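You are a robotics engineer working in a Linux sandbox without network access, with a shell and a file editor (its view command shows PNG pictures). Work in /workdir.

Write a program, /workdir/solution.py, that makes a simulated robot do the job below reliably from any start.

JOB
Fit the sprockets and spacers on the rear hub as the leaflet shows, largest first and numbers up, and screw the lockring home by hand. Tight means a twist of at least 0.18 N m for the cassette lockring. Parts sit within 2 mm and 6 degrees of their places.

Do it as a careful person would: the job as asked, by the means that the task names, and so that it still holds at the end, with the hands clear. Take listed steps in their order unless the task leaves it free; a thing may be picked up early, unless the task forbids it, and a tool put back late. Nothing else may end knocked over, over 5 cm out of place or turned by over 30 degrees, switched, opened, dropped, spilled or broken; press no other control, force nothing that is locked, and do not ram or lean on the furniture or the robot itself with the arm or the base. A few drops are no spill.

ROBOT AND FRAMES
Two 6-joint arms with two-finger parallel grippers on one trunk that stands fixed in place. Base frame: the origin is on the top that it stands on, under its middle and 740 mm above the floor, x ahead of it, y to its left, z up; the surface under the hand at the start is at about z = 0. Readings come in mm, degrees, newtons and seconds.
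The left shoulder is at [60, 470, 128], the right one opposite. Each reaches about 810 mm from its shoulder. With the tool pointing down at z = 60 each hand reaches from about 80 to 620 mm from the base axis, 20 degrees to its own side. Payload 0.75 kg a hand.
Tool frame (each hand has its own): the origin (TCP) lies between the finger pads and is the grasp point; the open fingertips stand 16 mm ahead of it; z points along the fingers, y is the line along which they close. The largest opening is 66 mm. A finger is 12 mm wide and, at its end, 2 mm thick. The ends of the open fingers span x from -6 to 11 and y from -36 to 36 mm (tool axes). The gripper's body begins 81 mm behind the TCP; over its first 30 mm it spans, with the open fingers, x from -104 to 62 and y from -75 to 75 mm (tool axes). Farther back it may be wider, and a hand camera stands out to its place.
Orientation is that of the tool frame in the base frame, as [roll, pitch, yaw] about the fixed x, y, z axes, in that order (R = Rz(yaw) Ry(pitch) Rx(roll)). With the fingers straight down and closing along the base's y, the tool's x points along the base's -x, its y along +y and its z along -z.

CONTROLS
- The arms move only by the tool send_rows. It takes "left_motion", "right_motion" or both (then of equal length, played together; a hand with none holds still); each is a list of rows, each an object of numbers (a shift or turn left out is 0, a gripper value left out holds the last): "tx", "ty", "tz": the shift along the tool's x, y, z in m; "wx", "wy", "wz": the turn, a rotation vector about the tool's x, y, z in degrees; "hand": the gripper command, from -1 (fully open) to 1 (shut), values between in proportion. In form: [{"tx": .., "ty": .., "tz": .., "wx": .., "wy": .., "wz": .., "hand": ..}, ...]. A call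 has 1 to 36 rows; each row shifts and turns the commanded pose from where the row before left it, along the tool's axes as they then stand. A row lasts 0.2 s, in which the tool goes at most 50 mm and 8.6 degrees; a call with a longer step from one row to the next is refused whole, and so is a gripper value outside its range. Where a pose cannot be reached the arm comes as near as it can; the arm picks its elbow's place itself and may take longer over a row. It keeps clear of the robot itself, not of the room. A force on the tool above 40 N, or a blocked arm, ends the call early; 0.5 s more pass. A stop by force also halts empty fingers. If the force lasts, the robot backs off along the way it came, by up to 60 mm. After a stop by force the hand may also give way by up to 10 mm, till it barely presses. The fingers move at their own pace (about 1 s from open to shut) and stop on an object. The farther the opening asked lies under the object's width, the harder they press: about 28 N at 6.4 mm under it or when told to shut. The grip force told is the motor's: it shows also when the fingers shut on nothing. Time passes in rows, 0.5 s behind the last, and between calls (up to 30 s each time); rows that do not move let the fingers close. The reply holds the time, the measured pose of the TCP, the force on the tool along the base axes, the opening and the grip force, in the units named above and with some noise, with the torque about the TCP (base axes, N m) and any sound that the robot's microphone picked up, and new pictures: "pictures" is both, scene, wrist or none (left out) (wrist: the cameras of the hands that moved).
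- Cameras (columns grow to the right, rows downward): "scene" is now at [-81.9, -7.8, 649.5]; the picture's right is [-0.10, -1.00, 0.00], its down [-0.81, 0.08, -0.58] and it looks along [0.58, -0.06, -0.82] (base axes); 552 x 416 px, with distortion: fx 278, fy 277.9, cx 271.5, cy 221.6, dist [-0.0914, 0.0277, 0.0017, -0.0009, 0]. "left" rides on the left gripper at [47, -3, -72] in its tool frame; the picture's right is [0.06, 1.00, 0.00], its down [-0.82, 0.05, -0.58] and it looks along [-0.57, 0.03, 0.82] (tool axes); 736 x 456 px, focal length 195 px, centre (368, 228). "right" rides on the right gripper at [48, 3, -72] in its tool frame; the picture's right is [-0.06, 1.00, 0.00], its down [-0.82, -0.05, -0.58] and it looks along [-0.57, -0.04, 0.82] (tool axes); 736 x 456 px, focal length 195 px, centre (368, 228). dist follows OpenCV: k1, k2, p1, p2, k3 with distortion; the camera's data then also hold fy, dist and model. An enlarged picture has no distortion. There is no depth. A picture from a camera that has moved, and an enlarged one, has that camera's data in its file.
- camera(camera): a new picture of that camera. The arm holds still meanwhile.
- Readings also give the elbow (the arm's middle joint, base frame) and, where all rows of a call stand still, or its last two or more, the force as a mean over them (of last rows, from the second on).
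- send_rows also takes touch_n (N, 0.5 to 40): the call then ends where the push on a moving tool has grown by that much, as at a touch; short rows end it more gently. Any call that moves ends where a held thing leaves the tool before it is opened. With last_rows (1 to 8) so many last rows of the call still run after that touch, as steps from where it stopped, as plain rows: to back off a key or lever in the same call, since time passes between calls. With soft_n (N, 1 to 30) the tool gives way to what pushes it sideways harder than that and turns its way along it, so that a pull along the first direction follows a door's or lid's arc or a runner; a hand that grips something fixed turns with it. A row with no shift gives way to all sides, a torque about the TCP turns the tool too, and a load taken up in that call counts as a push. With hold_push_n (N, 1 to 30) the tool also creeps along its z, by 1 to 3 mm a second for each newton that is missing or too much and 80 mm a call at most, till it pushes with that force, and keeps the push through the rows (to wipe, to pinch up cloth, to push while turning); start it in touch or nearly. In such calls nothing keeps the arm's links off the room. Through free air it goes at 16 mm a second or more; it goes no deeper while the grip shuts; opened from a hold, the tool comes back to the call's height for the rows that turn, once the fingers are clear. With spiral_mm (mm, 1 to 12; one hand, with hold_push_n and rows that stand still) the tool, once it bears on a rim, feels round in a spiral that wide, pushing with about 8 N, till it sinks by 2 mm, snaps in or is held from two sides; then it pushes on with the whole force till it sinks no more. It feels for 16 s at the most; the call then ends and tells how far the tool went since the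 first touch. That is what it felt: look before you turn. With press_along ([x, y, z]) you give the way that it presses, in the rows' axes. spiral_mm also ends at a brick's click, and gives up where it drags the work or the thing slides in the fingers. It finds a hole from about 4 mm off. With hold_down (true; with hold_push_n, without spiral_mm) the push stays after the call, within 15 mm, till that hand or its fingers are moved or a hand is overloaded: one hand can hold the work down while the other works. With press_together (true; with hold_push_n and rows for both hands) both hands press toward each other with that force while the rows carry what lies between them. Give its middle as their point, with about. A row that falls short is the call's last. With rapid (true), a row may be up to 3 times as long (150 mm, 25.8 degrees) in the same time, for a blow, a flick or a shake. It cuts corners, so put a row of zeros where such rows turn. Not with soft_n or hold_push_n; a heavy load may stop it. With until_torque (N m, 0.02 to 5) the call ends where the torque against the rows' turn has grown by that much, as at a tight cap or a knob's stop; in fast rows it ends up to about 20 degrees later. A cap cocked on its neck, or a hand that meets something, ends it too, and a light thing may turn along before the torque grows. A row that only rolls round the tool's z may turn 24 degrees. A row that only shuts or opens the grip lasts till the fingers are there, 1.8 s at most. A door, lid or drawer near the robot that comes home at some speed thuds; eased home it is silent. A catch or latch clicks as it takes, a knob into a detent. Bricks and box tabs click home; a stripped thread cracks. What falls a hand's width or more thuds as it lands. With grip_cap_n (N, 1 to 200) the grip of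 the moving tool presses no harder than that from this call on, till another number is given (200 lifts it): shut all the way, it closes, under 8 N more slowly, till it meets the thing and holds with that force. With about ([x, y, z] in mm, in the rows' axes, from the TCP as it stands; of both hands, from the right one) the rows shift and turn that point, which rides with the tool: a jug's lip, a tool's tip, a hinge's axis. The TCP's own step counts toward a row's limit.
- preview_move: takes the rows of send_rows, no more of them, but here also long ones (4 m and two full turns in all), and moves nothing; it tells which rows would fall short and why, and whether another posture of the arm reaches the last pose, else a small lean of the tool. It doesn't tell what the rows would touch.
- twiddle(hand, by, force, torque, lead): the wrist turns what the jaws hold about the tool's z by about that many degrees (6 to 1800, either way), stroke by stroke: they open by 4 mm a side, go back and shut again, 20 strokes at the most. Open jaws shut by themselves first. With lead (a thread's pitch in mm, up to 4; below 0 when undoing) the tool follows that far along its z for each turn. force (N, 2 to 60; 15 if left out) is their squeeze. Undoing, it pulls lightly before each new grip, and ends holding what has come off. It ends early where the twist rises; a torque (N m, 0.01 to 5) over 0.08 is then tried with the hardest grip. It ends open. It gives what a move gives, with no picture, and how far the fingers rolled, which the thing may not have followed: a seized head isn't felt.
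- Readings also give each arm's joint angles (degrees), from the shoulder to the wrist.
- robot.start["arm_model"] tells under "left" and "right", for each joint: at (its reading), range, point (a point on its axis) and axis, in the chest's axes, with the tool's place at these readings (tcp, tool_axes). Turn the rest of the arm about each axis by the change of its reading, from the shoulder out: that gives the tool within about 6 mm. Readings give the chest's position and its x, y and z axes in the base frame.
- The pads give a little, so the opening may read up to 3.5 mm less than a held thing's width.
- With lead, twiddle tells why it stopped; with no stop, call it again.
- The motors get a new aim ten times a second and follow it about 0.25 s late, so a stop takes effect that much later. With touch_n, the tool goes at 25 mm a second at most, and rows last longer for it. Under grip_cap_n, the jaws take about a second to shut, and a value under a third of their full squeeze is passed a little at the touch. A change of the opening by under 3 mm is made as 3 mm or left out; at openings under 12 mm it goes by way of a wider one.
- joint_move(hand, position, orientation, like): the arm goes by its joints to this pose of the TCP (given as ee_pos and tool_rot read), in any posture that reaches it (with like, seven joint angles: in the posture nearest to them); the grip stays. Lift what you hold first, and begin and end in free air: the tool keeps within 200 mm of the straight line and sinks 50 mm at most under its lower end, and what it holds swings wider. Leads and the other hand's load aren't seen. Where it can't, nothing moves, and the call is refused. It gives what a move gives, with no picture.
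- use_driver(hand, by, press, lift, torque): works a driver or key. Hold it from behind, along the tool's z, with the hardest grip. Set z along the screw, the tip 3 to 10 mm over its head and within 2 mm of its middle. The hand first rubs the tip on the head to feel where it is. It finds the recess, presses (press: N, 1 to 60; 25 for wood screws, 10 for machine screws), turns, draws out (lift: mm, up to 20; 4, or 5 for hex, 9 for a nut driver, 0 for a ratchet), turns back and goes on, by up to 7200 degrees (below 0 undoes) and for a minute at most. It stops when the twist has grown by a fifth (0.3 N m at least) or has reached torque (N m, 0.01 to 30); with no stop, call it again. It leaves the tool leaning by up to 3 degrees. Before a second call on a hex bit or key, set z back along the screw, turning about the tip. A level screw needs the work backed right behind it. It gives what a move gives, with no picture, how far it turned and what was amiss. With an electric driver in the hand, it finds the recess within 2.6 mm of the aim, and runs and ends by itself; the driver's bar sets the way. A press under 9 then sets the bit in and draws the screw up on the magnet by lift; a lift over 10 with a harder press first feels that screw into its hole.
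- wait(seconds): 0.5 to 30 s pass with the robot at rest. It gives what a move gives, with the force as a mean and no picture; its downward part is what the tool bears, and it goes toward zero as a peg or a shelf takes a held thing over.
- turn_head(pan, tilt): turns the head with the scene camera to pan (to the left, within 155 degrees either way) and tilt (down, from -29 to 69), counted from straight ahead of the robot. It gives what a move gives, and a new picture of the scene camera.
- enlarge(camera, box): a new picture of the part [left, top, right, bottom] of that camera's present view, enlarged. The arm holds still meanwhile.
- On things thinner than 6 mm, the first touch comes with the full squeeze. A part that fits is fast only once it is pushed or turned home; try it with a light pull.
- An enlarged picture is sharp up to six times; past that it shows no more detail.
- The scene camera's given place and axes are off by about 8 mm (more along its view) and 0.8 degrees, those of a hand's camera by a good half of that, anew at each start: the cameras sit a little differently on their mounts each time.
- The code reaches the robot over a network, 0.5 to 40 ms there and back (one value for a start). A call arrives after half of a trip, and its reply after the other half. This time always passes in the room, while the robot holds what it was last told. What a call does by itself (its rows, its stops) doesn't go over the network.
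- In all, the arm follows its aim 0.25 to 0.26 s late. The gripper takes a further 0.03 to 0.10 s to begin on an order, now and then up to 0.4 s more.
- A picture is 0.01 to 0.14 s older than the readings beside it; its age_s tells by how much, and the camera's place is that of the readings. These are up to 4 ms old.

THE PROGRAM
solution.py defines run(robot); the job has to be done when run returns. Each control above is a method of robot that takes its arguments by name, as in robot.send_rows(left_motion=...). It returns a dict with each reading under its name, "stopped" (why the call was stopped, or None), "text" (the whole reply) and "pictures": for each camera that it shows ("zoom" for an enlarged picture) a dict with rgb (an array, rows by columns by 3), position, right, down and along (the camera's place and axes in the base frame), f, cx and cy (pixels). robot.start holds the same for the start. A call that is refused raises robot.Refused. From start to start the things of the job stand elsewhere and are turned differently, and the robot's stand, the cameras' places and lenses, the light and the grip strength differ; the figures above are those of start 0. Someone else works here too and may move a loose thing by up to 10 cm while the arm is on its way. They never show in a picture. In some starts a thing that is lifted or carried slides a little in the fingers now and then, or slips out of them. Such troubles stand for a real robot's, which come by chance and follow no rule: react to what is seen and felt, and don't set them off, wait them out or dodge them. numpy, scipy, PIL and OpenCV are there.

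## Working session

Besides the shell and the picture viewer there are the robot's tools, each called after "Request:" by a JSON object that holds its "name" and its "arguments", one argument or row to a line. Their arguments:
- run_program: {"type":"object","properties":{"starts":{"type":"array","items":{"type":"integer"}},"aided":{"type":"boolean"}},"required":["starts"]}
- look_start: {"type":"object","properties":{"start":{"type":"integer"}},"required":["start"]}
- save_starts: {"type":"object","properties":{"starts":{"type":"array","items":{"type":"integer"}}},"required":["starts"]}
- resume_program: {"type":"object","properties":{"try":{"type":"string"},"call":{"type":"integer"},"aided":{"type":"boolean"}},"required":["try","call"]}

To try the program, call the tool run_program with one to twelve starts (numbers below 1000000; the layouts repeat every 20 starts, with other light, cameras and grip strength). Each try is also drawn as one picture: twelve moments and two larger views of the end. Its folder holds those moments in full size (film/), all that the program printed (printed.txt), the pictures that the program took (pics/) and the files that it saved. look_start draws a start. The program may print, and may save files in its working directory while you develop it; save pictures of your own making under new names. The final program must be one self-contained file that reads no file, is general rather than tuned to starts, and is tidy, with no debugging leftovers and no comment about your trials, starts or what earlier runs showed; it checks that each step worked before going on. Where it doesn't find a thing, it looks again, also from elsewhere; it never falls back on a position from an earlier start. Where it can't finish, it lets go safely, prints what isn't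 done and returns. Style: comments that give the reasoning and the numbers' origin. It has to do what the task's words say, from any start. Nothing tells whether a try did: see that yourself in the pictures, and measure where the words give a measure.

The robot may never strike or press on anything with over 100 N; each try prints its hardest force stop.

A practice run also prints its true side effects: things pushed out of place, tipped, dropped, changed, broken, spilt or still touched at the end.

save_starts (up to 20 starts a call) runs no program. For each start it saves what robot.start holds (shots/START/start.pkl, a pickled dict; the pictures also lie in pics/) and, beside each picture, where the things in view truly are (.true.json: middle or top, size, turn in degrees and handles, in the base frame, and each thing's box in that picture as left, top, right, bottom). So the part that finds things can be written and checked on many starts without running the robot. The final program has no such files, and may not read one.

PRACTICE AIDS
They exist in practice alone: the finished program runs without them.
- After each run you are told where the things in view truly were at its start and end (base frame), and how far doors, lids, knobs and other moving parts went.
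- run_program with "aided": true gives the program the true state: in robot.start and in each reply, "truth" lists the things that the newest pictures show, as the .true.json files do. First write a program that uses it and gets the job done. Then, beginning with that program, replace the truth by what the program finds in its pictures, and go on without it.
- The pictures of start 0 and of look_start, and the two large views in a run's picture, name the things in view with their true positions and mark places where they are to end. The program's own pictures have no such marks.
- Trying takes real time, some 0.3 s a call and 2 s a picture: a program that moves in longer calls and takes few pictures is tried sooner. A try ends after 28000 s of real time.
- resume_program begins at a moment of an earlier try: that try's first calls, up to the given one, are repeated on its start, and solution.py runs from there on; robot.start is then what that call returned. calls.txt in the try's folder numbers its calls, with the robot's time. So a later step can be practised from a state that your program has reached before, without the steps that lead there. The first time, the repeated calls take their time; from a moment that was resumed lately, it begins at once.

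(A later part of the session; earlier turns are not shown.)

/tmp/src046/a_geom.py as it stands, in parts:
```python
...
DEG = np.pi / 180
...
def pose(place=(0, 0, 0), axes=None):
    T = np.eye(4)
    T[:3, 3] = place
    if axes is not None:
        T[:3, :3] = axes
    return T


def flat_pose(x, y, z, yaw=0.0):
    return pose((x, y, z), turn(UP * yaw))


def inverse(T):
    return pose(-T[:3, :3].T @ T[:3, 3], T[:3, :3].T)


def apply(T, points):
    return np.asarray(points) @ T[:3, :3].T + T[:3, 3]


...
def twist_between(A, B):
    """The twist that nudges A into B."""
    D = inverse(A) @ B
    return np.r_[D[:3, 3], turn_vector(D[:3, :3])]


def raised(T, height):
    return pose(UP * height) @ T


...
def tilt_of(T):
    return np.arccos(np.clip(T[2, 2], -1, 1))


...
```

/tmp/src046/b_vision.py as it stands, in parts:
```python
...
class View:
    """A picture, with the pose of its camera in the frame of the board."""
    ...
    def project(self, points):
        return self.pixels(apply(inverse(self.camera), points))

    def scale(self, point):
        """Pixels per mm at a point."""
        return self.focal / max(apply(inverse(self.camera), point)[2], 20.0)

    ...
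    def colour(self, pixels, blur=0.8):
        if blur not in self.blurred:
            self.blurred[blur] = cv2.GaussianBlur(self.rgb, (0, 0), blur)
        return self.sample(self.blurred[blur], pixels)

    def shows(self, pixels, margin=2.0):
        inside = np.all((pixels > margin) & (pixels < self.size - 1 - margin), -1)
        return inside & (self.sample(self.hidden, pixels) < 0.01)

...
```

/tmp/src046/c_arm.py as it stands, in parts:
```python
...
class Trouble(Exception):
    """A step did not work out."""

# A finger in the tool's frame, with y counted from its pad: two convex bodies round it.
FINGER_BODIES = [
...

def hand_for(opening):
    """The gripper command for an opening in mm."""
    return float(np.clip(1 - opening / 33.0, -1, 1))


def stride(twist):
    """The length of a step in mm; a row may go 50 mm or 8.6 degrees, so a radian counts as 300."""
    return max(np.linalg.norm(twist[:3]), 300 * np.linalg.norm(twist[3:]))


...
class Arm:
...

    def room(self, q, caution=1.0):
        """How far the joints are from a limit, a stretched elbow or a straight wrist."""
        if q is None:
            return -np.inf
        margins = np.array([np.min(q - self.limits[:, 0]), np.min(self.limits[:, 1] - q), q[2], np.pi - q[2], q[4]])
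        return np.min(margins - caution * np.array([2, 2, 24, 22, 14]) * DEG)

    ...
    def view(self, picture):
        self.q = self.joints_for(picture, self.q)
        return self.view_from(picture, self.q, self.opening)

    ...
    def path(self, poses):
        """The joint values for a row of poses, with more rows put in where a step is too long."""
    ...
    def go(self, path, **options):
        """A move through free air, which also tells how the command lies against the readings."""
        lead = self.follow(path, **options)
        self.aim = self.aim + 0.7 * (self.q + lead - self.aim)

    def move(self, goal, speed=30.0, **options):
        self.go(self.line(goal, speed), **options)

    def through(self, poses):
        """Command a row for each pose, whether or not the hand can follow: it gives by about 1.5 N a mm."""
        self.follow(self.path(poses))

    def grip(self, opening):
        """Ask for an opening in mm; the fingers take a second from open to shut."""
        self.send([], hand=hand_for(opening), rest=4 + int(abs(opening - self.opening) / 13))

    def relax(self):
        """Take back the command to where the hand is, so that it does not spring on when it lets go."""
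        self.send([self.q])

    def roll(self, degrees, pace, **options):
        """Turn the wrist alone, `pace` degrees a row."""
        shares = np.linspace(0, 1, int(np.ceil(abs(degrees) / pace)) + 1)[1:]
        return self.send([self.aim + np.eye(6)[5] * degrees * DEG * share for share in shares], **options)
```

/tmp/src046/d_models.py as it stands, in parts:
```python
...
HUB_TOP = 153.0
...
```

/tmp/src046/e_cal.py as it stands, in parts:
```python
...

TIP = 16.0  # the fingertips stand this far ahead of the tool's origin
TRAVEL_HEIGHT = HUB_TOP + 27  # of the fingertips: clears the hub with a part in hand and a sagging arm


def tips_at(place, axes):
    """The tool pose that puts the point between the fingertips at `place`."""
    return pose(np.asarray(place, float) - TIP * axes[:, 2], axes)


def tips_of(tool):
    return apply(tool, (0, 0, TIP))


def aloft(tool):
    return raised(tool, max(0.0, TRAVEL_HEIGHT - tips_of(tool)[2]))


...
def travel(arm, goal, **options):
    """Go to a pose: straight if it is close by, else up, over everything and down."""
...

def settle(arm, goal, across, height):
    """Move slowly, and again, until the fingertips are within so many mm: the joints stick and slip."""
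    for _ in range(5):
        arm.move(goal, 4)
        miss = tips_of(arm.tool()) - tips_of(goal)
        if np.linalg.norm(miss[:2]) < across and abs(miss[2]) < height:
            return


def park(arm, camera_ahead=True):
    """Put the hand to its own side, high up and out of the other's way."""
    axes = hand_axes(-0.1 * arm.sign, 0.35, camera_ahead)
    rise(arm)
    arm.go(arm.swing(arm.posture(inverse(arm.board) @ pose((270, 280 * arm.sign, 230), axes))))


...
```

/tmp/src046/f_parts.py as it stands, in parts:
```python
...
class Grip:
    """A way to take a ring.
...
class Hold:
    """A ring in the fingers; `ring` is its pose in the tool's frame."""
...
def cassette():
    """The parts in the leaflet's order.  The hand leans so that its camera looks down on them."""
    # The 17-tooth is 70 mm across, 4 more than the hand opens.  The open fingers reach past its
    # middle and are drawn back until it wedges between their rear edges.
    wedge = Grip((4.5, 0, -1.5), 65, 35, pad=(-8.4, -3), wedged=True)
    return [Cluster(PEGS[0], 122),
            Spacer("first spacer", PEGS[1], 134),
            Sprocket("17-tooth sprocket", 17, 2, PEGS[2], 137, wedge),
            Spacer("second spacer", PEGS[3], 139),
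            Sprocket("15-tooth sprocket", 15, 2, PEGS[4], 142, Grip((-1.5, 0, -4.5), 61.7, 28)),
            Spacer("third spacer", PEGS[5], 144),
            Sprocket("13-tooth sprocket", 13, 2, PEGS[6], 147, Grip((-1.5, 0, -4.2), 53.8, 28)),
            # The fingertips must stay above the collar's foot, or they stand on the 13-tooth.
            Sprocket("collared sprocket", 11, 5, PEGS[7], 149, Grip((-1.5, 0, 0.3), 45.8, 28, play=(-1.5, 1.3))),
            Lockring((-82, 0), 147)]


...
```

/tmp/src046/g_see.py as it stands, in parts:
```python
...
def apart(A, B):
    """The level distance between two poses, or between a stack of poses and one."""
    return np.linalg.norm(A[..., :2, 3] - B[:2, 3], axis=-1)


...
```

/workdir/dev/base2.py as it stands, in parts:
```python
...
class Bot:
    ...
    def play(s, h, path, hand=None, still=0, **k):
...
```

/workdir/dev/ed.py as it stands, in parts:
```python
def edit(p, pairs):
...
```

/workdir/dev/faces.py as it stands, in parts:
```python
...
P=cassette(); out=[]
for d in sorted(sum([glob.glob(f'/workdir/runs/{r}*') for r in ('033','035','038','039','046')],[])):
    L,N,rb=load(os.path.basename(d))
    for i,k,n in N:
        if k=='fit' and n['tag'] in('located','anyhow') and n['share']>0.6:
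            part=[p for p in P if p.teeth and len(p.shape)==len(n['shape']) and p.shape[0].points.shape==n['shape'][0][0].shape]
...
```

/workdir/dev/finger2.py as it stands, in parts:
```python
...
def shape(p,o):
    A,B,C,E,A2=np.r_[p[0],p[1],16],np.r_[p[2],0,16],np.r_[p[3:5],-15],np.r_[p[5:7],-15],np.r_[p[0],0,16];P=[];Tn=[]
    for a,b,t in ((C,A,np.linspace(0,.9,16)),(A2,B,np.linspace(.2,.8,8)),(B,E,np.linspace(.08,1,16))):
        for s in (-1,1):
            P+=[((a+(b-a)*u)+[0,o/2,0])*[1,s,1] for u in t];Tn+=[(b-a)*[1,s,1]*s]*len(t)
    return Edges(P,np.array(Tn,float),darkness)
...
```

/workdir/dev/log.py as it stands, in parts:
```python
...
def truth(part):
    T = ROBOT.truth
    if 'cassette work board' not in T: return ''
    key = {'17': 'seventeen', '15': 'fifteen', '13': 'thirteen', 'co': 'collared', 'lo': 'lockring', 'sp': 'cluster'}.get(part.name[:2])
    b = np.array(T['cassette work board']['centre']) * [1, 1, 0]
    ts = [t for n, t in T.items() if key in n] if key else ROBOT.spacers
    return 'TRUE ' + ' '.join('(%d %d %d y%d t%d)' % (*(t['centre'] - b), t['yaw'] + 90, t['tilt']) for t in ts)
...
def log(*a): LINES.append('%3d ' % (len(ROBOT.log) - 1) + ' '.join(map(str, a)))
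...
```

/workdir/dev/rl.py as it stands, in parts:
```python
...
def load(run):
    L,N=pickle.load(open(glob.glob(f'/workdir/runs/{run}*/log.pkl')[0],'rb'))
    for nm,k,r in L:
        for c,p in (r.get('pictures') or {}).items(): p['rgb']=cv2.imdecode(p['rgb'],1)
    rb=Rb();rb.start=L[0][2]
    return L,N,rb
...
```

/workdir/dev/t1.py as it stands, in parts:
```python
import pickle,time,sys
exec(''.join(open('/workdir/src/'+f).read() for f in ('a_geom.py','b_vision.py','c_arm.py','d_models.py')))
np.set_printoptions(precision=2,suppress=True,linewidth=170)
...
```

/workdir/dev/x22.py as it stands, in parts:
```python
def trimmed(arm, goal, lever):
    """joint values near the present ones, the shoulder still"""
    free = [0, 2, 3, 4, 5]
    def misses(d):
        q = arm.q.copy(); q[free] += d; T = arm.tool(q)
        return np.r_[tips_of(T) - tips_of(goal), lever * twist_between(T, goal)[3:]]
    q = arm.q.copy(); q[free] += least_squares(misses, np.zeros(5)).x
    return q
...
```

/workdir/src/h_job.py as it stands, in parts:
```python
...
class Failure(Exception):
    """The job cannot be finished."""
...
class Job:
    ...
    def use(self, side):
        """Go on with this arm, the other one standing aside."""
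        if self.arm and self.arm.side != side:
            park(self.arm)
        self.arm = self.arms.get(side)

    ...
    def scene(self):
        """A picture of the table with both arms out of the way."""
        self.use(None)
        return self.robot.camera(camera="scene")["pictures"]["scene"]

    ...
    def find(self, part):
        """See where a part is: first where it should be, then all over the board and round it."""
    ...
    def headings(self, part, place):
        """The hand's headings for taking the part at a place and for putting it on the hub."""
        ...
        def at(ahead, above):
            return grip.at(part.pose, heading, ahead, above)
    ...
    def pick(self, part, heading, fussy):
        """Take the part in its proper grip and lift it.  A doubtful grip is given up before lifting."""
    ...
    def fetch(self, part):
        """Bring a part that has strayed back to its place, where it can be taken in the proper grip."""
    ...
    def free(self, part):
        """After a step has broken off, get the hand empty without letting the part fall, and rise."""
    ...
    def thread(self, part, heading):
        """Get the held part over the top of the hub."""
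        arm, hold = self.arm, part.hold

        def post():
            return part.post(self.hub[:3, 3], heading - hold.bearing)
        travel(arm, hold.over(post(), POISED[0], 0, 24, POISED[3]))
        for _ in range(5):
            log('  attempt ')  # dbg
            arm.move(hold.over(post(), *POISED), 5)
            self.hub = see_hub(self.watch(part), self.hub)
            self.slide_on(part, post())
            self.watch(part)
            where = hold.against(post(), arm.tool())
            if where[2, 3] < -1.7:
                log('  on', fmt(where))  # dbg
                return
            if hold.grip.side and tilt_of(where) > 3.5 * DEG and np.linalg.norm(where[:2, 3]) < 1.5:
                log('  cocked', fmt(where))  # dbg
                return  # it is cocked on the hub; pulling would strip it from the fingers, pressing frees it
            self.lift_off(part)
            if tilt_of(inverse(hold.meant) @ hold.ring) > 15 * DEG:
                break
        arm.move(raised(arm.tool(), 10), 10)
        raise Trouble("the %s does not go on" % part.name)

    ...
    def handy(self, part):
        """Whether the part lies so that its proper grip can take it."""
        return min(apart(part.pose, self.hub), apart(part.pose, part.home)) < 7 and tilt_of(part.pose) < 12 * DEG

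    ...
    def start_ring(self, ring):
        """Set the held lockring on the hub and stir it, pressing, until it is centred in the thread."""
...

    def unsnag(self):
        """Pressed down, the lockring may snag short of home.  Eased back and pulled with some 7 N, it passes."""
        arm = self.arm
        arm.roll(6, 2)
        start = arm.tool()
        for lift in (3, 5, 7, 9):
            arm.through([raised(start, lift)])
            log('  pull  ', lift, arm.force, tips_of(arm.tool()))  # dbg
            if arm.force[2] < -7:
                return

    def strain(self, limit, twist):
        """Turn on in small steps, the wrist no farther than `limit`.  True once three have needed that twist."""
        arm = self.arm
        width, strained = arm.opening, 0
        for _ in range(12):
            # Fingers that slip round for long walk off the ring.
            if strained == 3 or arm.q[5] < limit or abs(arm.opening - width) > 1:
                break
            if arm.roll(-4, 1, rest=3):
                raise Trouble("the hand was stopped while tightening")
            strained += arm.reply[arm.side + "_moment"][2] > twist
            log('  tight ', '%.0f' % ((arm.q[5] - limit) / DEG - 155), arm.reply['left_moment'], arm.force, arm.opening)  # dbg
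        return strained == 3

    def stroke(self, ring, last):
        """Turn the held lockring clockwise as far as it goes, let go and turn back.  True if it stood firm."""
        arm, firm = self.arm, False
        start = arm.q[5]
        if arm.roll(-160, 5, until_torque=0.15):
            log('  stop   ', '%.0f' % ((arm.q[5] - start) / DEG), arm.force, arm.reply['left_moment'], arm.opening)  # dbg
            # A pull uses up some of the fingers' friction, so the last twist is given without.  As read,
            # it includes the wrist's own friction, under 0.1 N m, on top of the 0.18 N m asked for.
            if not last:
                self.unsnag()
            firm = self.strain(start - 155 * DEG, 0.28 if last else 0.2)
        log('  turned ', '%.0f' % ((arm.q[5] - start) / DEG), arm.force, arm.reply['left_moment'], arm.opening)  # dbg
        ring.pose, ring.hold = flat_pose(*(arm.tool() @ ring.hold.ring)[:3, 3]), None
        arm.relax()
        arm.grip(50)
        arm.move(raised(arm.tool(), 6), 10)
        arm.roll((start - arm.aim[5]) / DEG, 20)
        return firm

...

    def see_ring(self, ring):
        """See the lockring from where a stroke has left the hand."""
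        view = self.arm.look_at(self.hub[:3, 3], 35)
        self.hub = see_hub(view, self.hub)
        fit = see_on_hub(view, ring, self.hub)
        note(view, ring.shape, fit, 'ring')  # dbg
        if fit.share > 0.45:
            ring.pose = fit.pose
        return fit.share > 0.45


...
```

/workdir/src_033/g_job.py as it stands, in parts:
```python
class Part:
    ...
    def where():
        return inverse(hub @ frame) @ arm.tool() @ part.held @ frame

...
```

```bash
cd /workdir && cat > /tmp/e1.py <<'EOF'
exec(open('/workdir/dev/ed.py').read())
edit('c_arm.py', [
("""    def room(self, q, caution=1.0):""",
'''    def trimmed(self, goal):
        """Joint readings that put the fingertips at those of `goal`, with the sticky shoulder left as it is."""
        others = np.eye(6)[[0, 2, 3, 4, 5]]

        def misses(change):
            tool = self.tool(self.q + change @ others)
            return np.r_[tips_of(tool) - tips_of(goal), 40 * twist_between(tool, goal)[3:]]
        return self.q + least_squares(misses, np.zeros(5)).x @ others

    def room(self, q, caution=1.0):'''),
("""def hand_for(opening):""",
'''def tips_at(place, axes):
    """The tool pose that puts the point between the fingertips at `place`."""
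    return pose(np.asarray(place, float) - TIP * axes[:, 2], axes)


def tips_of(tool):
    return apply(tool, (0, 0, TIP))


def hand_for(opening):'''),
("""# A finger in the tool's frame,""", """TIP = 16.0  # the fingertips stand this far ahead of the tool's origin

# A finger in the tool's frame,"""),
])
edit('e_cal.py', [
("TIP = 16.0  # the fingertips stand this far ahead of the tool's origin\n", ""),
(("def tips_at(", "def aloft("), ""),
(("def settle(", "def park("), '''def settle(arm, goal, across, height):
    """Move slowly, and correct until the fingertips are within so many mm: the joints stick and slip."""
    for attempt in range(8):
        miss = tips_of(arm.tool()) - tips_of(goal)
        square = np.linalg.norm(twist_between(arm.tool(), goal)[3:]) < 2 * DEG
        if square and np.linalg.norm(miss[:2]) < across and abs(miss[2]) < height:
            return
        if attempt and square and np.linalg.norm(miss) < 6:
            arm.go([arm.trimmed(goal)])
        else:
            arm.move(goal, 4)
    log('   not settled', tips_of(arm.tool()) - tips_of(goal))  # dbg


'''),
])
edit('f_parts.py', [
("Grip((-1.5, 0, 0.3), 45.8, 28, play=(-1.5, 1.3))", "Grip((-1.5, 0, 0.8), 45.8, 28, play=(-1.2, 2.3))"),
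])
edit('h_job.py', [
("""            if tilt_of(inverse(hold.meant) @ hold.ring) > 15 * DEG:
                break
""", """            # A part that has slid up in the fingers cannot go on, for they stand on the parts below.
            slip = inverse(hold.meant) @ hold.ring
            if tilt_of(slip) > 15 * DEG or (slip[2, 3] > hold.grip.play[1] + 1 and not hold.grip.wedged):
                break
"""),
(("    def unsnag(self):", "    def strain("), '''    def unsnag(self, limit):
        """Pressed down, the lockring may snag short of home.  Eased back and pulled with some 7 N, it passes."""
        arm = self.arm
        arm.roll(6, 2)
        start = arm.tool()
        for lift in (3, 5, 7, 9):
            arm.through([raised(start, lift)])
            log('  pull  ', lift, arm.force, tips_of(arm.tool()))  # dbg
            if arm.force[2] < -7:
                break
        # The pull must end before the fingers slip round, or they slide off upward.  A stop ends it.
        if not arm.roll(-np.clip((arm.q[5] - limit) / DEG, 12, 50), 1.5, until_torque=0.15):
            arm.relax()
        log('  passed', '%.0f' % ((arm.q[5] - limit) / DEG - 155), arm.reply['stopped'], arm.force, tips_of(arm.tool()))  # dbg

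'''),
('''    def strain(self, limit, twist):
        """Turn on in small steps, the wrist no farther than `limit`.  True once three have needed that twist."""''',
'''    def strain(self, limit):
        """Turn on in small steps, the wrist no farther than `limit`.  True once three have been tight."""'''),
("""            strained += arm.reply[arm.side + "_moment"][2] > twist
""", """            # The reading includes the wrist's own friction, under 0.1 N m, on top of the 0.18 N m asked for.
            strained += arm.reply[arm.side + "_moment"][2] > 0.28
"""),
(("    def stroke(self, ring, last):", "    def see_ring("), '''    def stroke(self, ring):
        """Turn the held lockring clockwise as far as it goes, let go and turn back.  True if it stood firm."""
        arm, firm = self.arm, False
        start = arm.q[5]
        if arm.roll(-160, 5, until_torque=0.15):
            log('  stop   ', '%.0f' % ((arm.q[5] - start) / DEG), arm.force, arm.reply['left_moment'], arm.opening)  # dbg
            self.unsnag(start - 155 * DEG)
            firm = self.strain(start - 155 * DEG)
        log('  turned ', '%.0f' % ((arm.q[5] - start) / DEG), arm.force, arm.reply['left_moment'], arm.opening)  # dbg
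        ring.pose, ring.hold = flat_pose(*(arm.tool() @ ring.hold.ring)[:3, 3]), None
        arm.relax()
        arm.grip(54)
        if tips_of(arm.tool())[2] < HUB_TOP:
            arm.move(raised(arm.tool(), 6), 10)
        arm.roll((start - arm.aim[5]) / DEG, 20)
        return firm

    def regrip(self, ring, heading):
        """Take hold of the lockring where it stands in the thread."""
        arm = self.arm
        ring.pose = flat_pose(*ring.pose[:3, 3])
        goal = ring.grip.at(ring.pose, heading)
        if stride(twist_between(arm.tool(), goal)) > 25 or apart(arm.tool(), goal) > 5:
            travel(arm, raised(goal, 6), hand=hand_for(54))
        settle(arm, goal, 1.0, 1.8)
        # The fingertips have to be under the lockring's top and above the collared sprocket's.
        log('  grip ', tips_of(arm.tool()))  # dbg
        if not ring.seat + 7 < tips_of(arm.tool())[2] < ring.pose[2, 3] + ring.thickness - 1:
            raise Trouble("the fingers do not get level with the lockring")
        arm.grip(0)
        ring.hold = Hold(ring.grip, ring.pose, heading)
        if abs(arm.opening - ring.grip.width) > 2:
            raise Trouble("the fingers have missed the lockring")

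    def lock(self, ring):
        """Screw the lockring home.  A stroke of 160 degrees takes it 0.47 mm down; it has some 5 mm to go."""
        firm, in_view = 0, False
        self.before = self.scene()
        for attempt in range(40):
            log('== ' if attempt == 0 else '-- ', ring.name, truth(ring))  # dbg
            try:
                if not (in_view and self.see_ring(ring)):
                    self.find(ring)
                in_view = False
                caught = apart(ring.pose, self.hub) < 3 and ring.pose[2, 3] < HUB_TOP - 1.2
                # A snag feels like home, so the ring has to stand firm in two grips running.
                if firm == 2:
                    if caught and ring.pose[2, 3] < ring.seat + 2:
                        return
                    raise Failure("the lockring has gone tight before it is home")
                if not self.handy(ring):
                    self.fetch(ring)
                    continue
                self.use(ring.side)
                heading = self.headings(ring, ring.pose)[0]
                if caught:
                    self.regrip(ring, heading)
                else:
                    travel(self.arm, ring.grip.at(ring.pose, heading, 0, 28), hand=hand_for(ring.grip.open))
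                    self.pick(ring, heading, attempt < 3)
                    self.start_ring(ring)
                firm = firm + 1 if self.stroke(ring) else 0
                in_view = True
            except Trouble as trouble:
                log('TROUBLE', trouble)  # dbg
                self.free(ring)
        raise Failure("the lockring does not get tight")

'''),
])
EOF
python3 /tmp/e1.py && cat dev/x21.py && ./build.sh x21 /tmp/state.pkl && ls -la /tmp/state.pkl
sed -i "s/('033','035','038','039','046')/('038','039','046')/; s/if k=='fit' and n\['tag'\]/if k=='fit' and 'shape' in n and n['tag']/" dev/faces.py && python3 dev/faces.py
```

```text
def experiment(robot):
    job = restore(robot, base64.b64decode(STATE)); ring = job.parts[-1]
    try: job.lock(ring)
    finally:
        for l in LINES: print(l[:130])
-rw-r--r-- 1 agent agent 5278 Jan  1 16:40 /tmp/state.pkl
137[ WARN:0@13.442] global loadsave.cpp:1063 imwrite_ Unsupported depth image for selected encoder is fallbacked to CV_8U.
```

View /tmp/a.png

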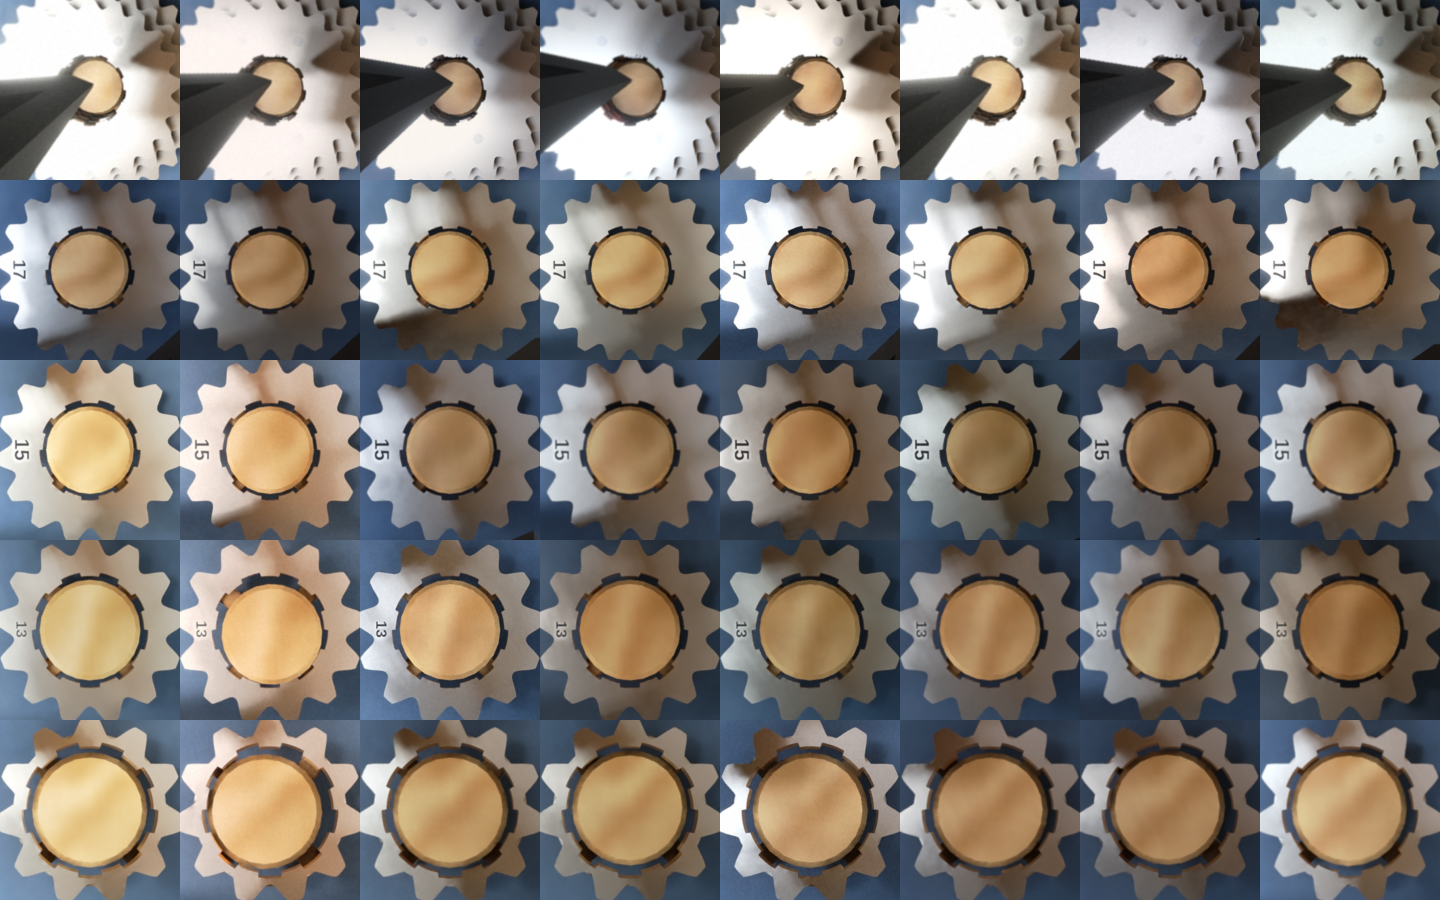

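Request:
{"name": "resume_program", "arguments": {
  "try": "039_start48",
  "call": 441,
  "aided": true
}}

```text
start 48: the program ran to its end; ended at 866 s after 40 calls; force stops 0; side effects: none; picture: runs/051_start48/film.png
truly, at the start (base frame, mm): sprocket cluster middle [285.0, 245.0, 54.0], turned -90.0 degrees; spacer ring middle [160.0, 295.0, 50.0], turned -90.0 degrees; seventeen-tooth sprocket middle [300.0, -145.0, 49.0], turned -90.0 degrees; spacer ring middle [160.0, 227.0, 50.0], turned -90.0 degrees; fifteen-tooth sprocket middle [175.0, -45.0, 49.0], turned -90.0 degrees; spacer ring middle [160.0, 159.0, 50.0], turned -90.0 degrees; thirteen-tooth sprocket middle [295.0, -40.0, 49.0], turned -90.0 degrees; collared sprocket middle [175.0, -140.0, 51.0], turned -90.0 degrees; cassette lockring middle [158.0, 70.0, 37.0], turned -90.0 degrees; rear hub middle [270.0, 70.0, 92.0], turned -90.0 degrees; cassette work board middle [240.0, 70.0, 26.0], turned -90.0 degrees; cassette leaflet middle [501.0, 49.0, 133.0], turned -88.0 degrees
truly, at the end (base frame, mm): sprocket cluster middle [270.0, 72.0, 128.0], turned -90.0 degrees; spacer ring middle [270.0, 71.0, 145.0], turned -116.0 degrees; seventeen-tooth sprocket middle [270.0, 72.0, 138.0], turned -90.0 degrees; spacer ring middle [270.0, 71.0, 140.0], turned -109.0 degrees; fifteen-tooth sprocket middle [270.0, 71.0, 143.0], turned -91.0 degrees; spacer ring middle [270.0, 72.0, 135.0], turned -111.0 degrees; thirteen-tooth sprocket middle [270.0, 71.0, 148.0], turned -91.0 degrees; collared sprocket middle [270.0, 71.0, 151.0], turned -91.0 degrees; cassette lockring middle [270.0, 71.0, 155.0], turned 60.0 degrees; rear hub middle [270.0, 71.0, 92.0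], turned -90.0 degrees; cassette work board middle [240.0, 71.0, 26.0], turned -90.0 degrees; cassette leaflet middle [501.0, 49.0, 133.0], turned -88.0 degrees; spares tin middle [560.0, -415.0, 28.0], turned -96.0 degrees
  4 ==  lockring TRUE (31 1 155 y183 t0)
  8  hub      [30.96 1.80 153.00 | 0.0 -0.0 -0.0] sh 0.69
  8  SEATED   [31.08 1.91 147.10 | -0.1 0.9 0.0] sh 0.82 147
 10   grip  [ 31.33   1.64 156.41]
 12   stop    -3 [ 0.8  0.8 -0.4] [-0.11, -0.01, -0.26] 37.8
 14   pull   3 [-0.7  1.5 -4.9] [ 30.54   2.04 156.18]
 15   pull   5 [-1.   2.  -7.4] [ 30.27   3.   156.93]
 16   passed -20 stopped in row 19 (left hand): the torque grew by the amount asked; the commanded pose is now the measured one [ 
 17   tight  -23 [-0.02, -0.07, 0.16] [-0.9  2.1  0. ] 37.8
 18   tight  -27 [0.07, 0.04, 0.21] [ 0.1 -2.1  2.2] 37.8
 19   tight  -30 [0.1, 0.02, 0.3] [ 0.8 -1.2  1.5] 37.8
 20   tight  -34 [0.18, 0.02, 0.31] [ 0.9 -1.2  1.8] 37.8
 21   tight  -38 [0.09, 0.01, 0.34] [-0.6 -1.   0.6] 37.8
 21   turned  -38 [-0.6 -1.   0.6] [0.09, 0.01, 0.34] 37.8
 24 --  lockring TRUE (30 0 155 y152 t0)
 25  hub      [30.57 1.51 153.00 | -0.0 0.0 -0.2] sh 0.53
 25  ring     [30.74 1.63 147.27 | 0.0 0.3 0.0] sh 0.82
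 25   grip  [ 30.02   2.07 157.5 ]
 27   stop    -4 [0.8 0.1 1.4] [-0.03, 0.05, -0.26] 37.8
 29   pull   3 [ -1.    3.9 -10.6] [ 30.1    1.7  157.56]
 30   passed 1 stopped in row 4 (left hand): the torque grew by the amount asked; the commanded pose is now the measured one [0.5 
 31   tight  -1 [0.17, 0.1, 0.25] [ 1.2 -1.5  1.4] 37.8
 32   tight  -4 [0.05, -0.02, 0.31] [-0.1 -1.4 -0.4] 37.8
 33   tight  -8 [0.12, 0.1, 0.31] [ 1.9 -3.8  2.7] 37.8
 34   tight  -13 [0.22, 0.09, 0.27] [ 1.  -3.3  1.9] 37.5
 35   tight  -17 [0.0, -0.02, 0.24] [ 0.4 -1.1 -0.4] 37.8
 36   tight  -20 [0.09, -0.05, 0.35] [-0.7 -2.   2.3] 37.8
 36   turned  -20 [-0.7 -2.   2.3] [0.09, -0.05, 0.35] 37.8
 39 --  lockring TRUE (30 0 155 y150 t0)
 40  hub      [30.44 1.51 152.99 | 0.0 0.0 -0.1] sh 0.54
 40  ring     [30.74 1.69 146.90 | -0.1 0.4 0.0] sh 0.83
 40 DONE
```

```bash
cd /workdir && cat > dev/marks.py <<'EOF'
exec(open('/workdir/dev/rl.py').read())
import os
P=cassette()
def face(view, part, T):
    cell=0.25; root=part.radius-3.86
    g=np.arange(-root,root,cell); x,y=np.meshgrid(g,g,indexing='ij')
    px=view.project(apply(T,np.dstack([x,y,0*x+part.thickness])))
    light=np.log(view.colour(px).mean(-1)+10)
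    ok=(np.hypot(x,y)>18.4)&(np.hypot(x,y)<root-0.6)&view.shows(px)
    dark=cv2.morphologyEx(np.where(ok,light,0).astype(np.float32),cv2.MORPH_BLACKHAT,np.ones((7,7)))*ok
    m=cv2.blur(np.minimum(dark,0.25),(20,20)); at=np.unravel_index(m.argmax(),m.shape)
    return m[at],np.arctan2(-y[at],-x[at]),light,dark,np.hypot(x[at],y[at])
out=[]
for d in sorted(sum([glob.glob(f'/workdir/runs/{r}*') for r in sys.argv[1:]],[])):
    L,N,rb=load(os.path.basename(d))
    for i,k,n in N:
        if k=='fit' and 'shape' in n and n['tag'] in('located','anyhow','held') and n['share']>0.5:
            part=[p for p in P[2:7] if p.teeth and len(p.shape)==len(n['shape']) and p.shape[0].points.shape==n['shape'][0][0].shape]
            if part and 'zoom' in (L[i][2].get('pictures') or {}):
                v=View(L[i][2]['pictures']['zoom'],n['cam'])
                s,a,light,dark,r=face(v,part[0],n['pose'])
                out.append((s,os.path.basename(d),i,n['tag'],part[0].teeth,a/DEG,r,v.scale(n['pose'][:3,3]),light,dark))
out.sort(key=lambda o:o[0]); print(len(out))
for o in out:
    if o[0]<0.03 or abs(o[5])>12 or o[3]=='anyhow': print('%.3f %s %d %s %d ang %.0f r %.1f scale %.1f'%o[:8])
print(np.percentile([o[0] for o in out],[10,25,50,75])*100)
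ims=[np.vstack([cv2.resize(np.exp(o[8]),(160,160)),cv2.resize(o[9]*800,(160,160))]) for o in out[:27]]
cv2.imwrite('/tmp/a.png',np.clip(np.vstack([np.hstack(ims[j:j+9]) for j in (0,9,18)]),0,255).astype(np.uint8))
EOF
python3 dev/marks.py 038 039 046
```

```text
294
0.003 046_start36 215 anyhow 17 ang 170 r 23.0 scale 3.9
0.003 046_start36 239 anyhow 17 ang 116 r 27.3 scale 4.0
0.003 046_start36 198 anyhow 17 ang -153 r 22.3 scale 4.6
0.004 046_start36 142 anyhow 17 ang -39 r 26.1 scale 4.1
0.004 046_start36 161 anyhow 17 ang -141 r 24.0 scale 4.0
0.004 046_start36 177 anyhow 17 ang 157 r 24.9 scale 4.0
0.007 046_start36 146 anyhow 17 ang -79 r 23.1 scale 4.3
0.010 038_start46 122 anyhow 15 ang -66 r 22.9 scale 4.6
0.010 046_start36 202 anyhow 17 ang -149 r 29.0 scale 4.3
0.011 046_start36 266 located 17 ang 81 r 23.6 scale 4.8
0.012 038_start46 153 located 15 ang -83 r 21.1 scale 5.2
0.014 039_start26 241 anyhow 15 ang -4 r 22.9 scale 5.1
0.027 046_start36 189 held 17 ang 98 r 21.3 scale 5.0
0.028 038_start46 126 anyhow 15 ang 81 r 27.4 scale 5.0
0.030 046_start36 279 held 17 ang 81 r 25.4 scale 5.2
0.031 046_start36 272 held 17 ang -22 r 22.0 scale 5.3
0.037 046_start36 228 held 17 ang 160 r 26.0 scale 5.1
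0.038 046_start36 252 held 17 ang 164 r 21.5 scale 5.1
0.040 046_start36 248 held 17 ang 152 r 25.7 scale 5.0
0.041 046_start36 226 held 17 ang 165 r 24.0 scale 5.0
0.041 046_start36 275 held 17 ang -32 r 21.7 scale 5.2
0.041 046_start36 227 held 17 ang 160 r 27.1 scale 5.1
0.044 038_start41 209 anyhow 13 ang -85 r 23.0 scale 4.7
0.048 039_start26 183 anyhow 15 ang -0 r 20.8 scale 5.1
0.060 038_start46 201 anyhow 13 ang -0 r 21.8 scale 4.1
0.061 039_start26 191 held 15 ang 37 r 20.7 scale 5.6
0.063 039_start26 193 held 15 ang 36 r 20.4 scale 5.7
0.066 039_start26 252 held 15 ang 43 r 20.5 scale 5.7
0.066 039_start26 192 held 15 ang 36 r 20.4 scale 5.7
0.067 038_start46 207 anyhow 13 ang -0 r 21.8 scale 5.7
0.067 039_start26 253 held 15 ang 40 r 20.2 scale 5.7
0.067 039_start26 251 held 15 ang 41 r 20.3 scale 5.5
0.075 046_start33 225 anyhow 13 ang -0 r 23.1 scale 5.6
0.077 038_start46 139 held 15 ang 75 r 23.9 scale 5.7
0.078 046_start36 164 anyhow 17 ang 81 r 21.1 scale 4.7
0.078 046_start36 243 anyhow 17 ang 144 r 20.9 scale 4.7
0.079 038_start46 135 held 15 ang 76 r 23.8 scale 5.6
0.084 046_start36 219 anyhow 17 ang -129 r 25.8 scale 4.7
0.092 046_start36 180 anyhow 17 ang 66 r 21.5 scale 4.7
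0.125 046_start36 326 anyhow 15 ang 0 r 23.3 scale 5.1
0.137 038_start41 158 anyhow 15 ang 0 r 23.3 scale 5.2
0.139 038_start41 154 anyhow 15 ang 0 r 23.3 scale 4.4
0.154 039_start26 179 anyhow 15 ang -0 r 23.3 scale 5.2
0.160 046_start36 321 anyhow 15 ang -0 r 23.3 scale 5.2
0.161 039_start26 237 anyhow 15 ang -0 r 23.3 scale 4.7
[ 6.41  9.71 12.52 14.52]
```

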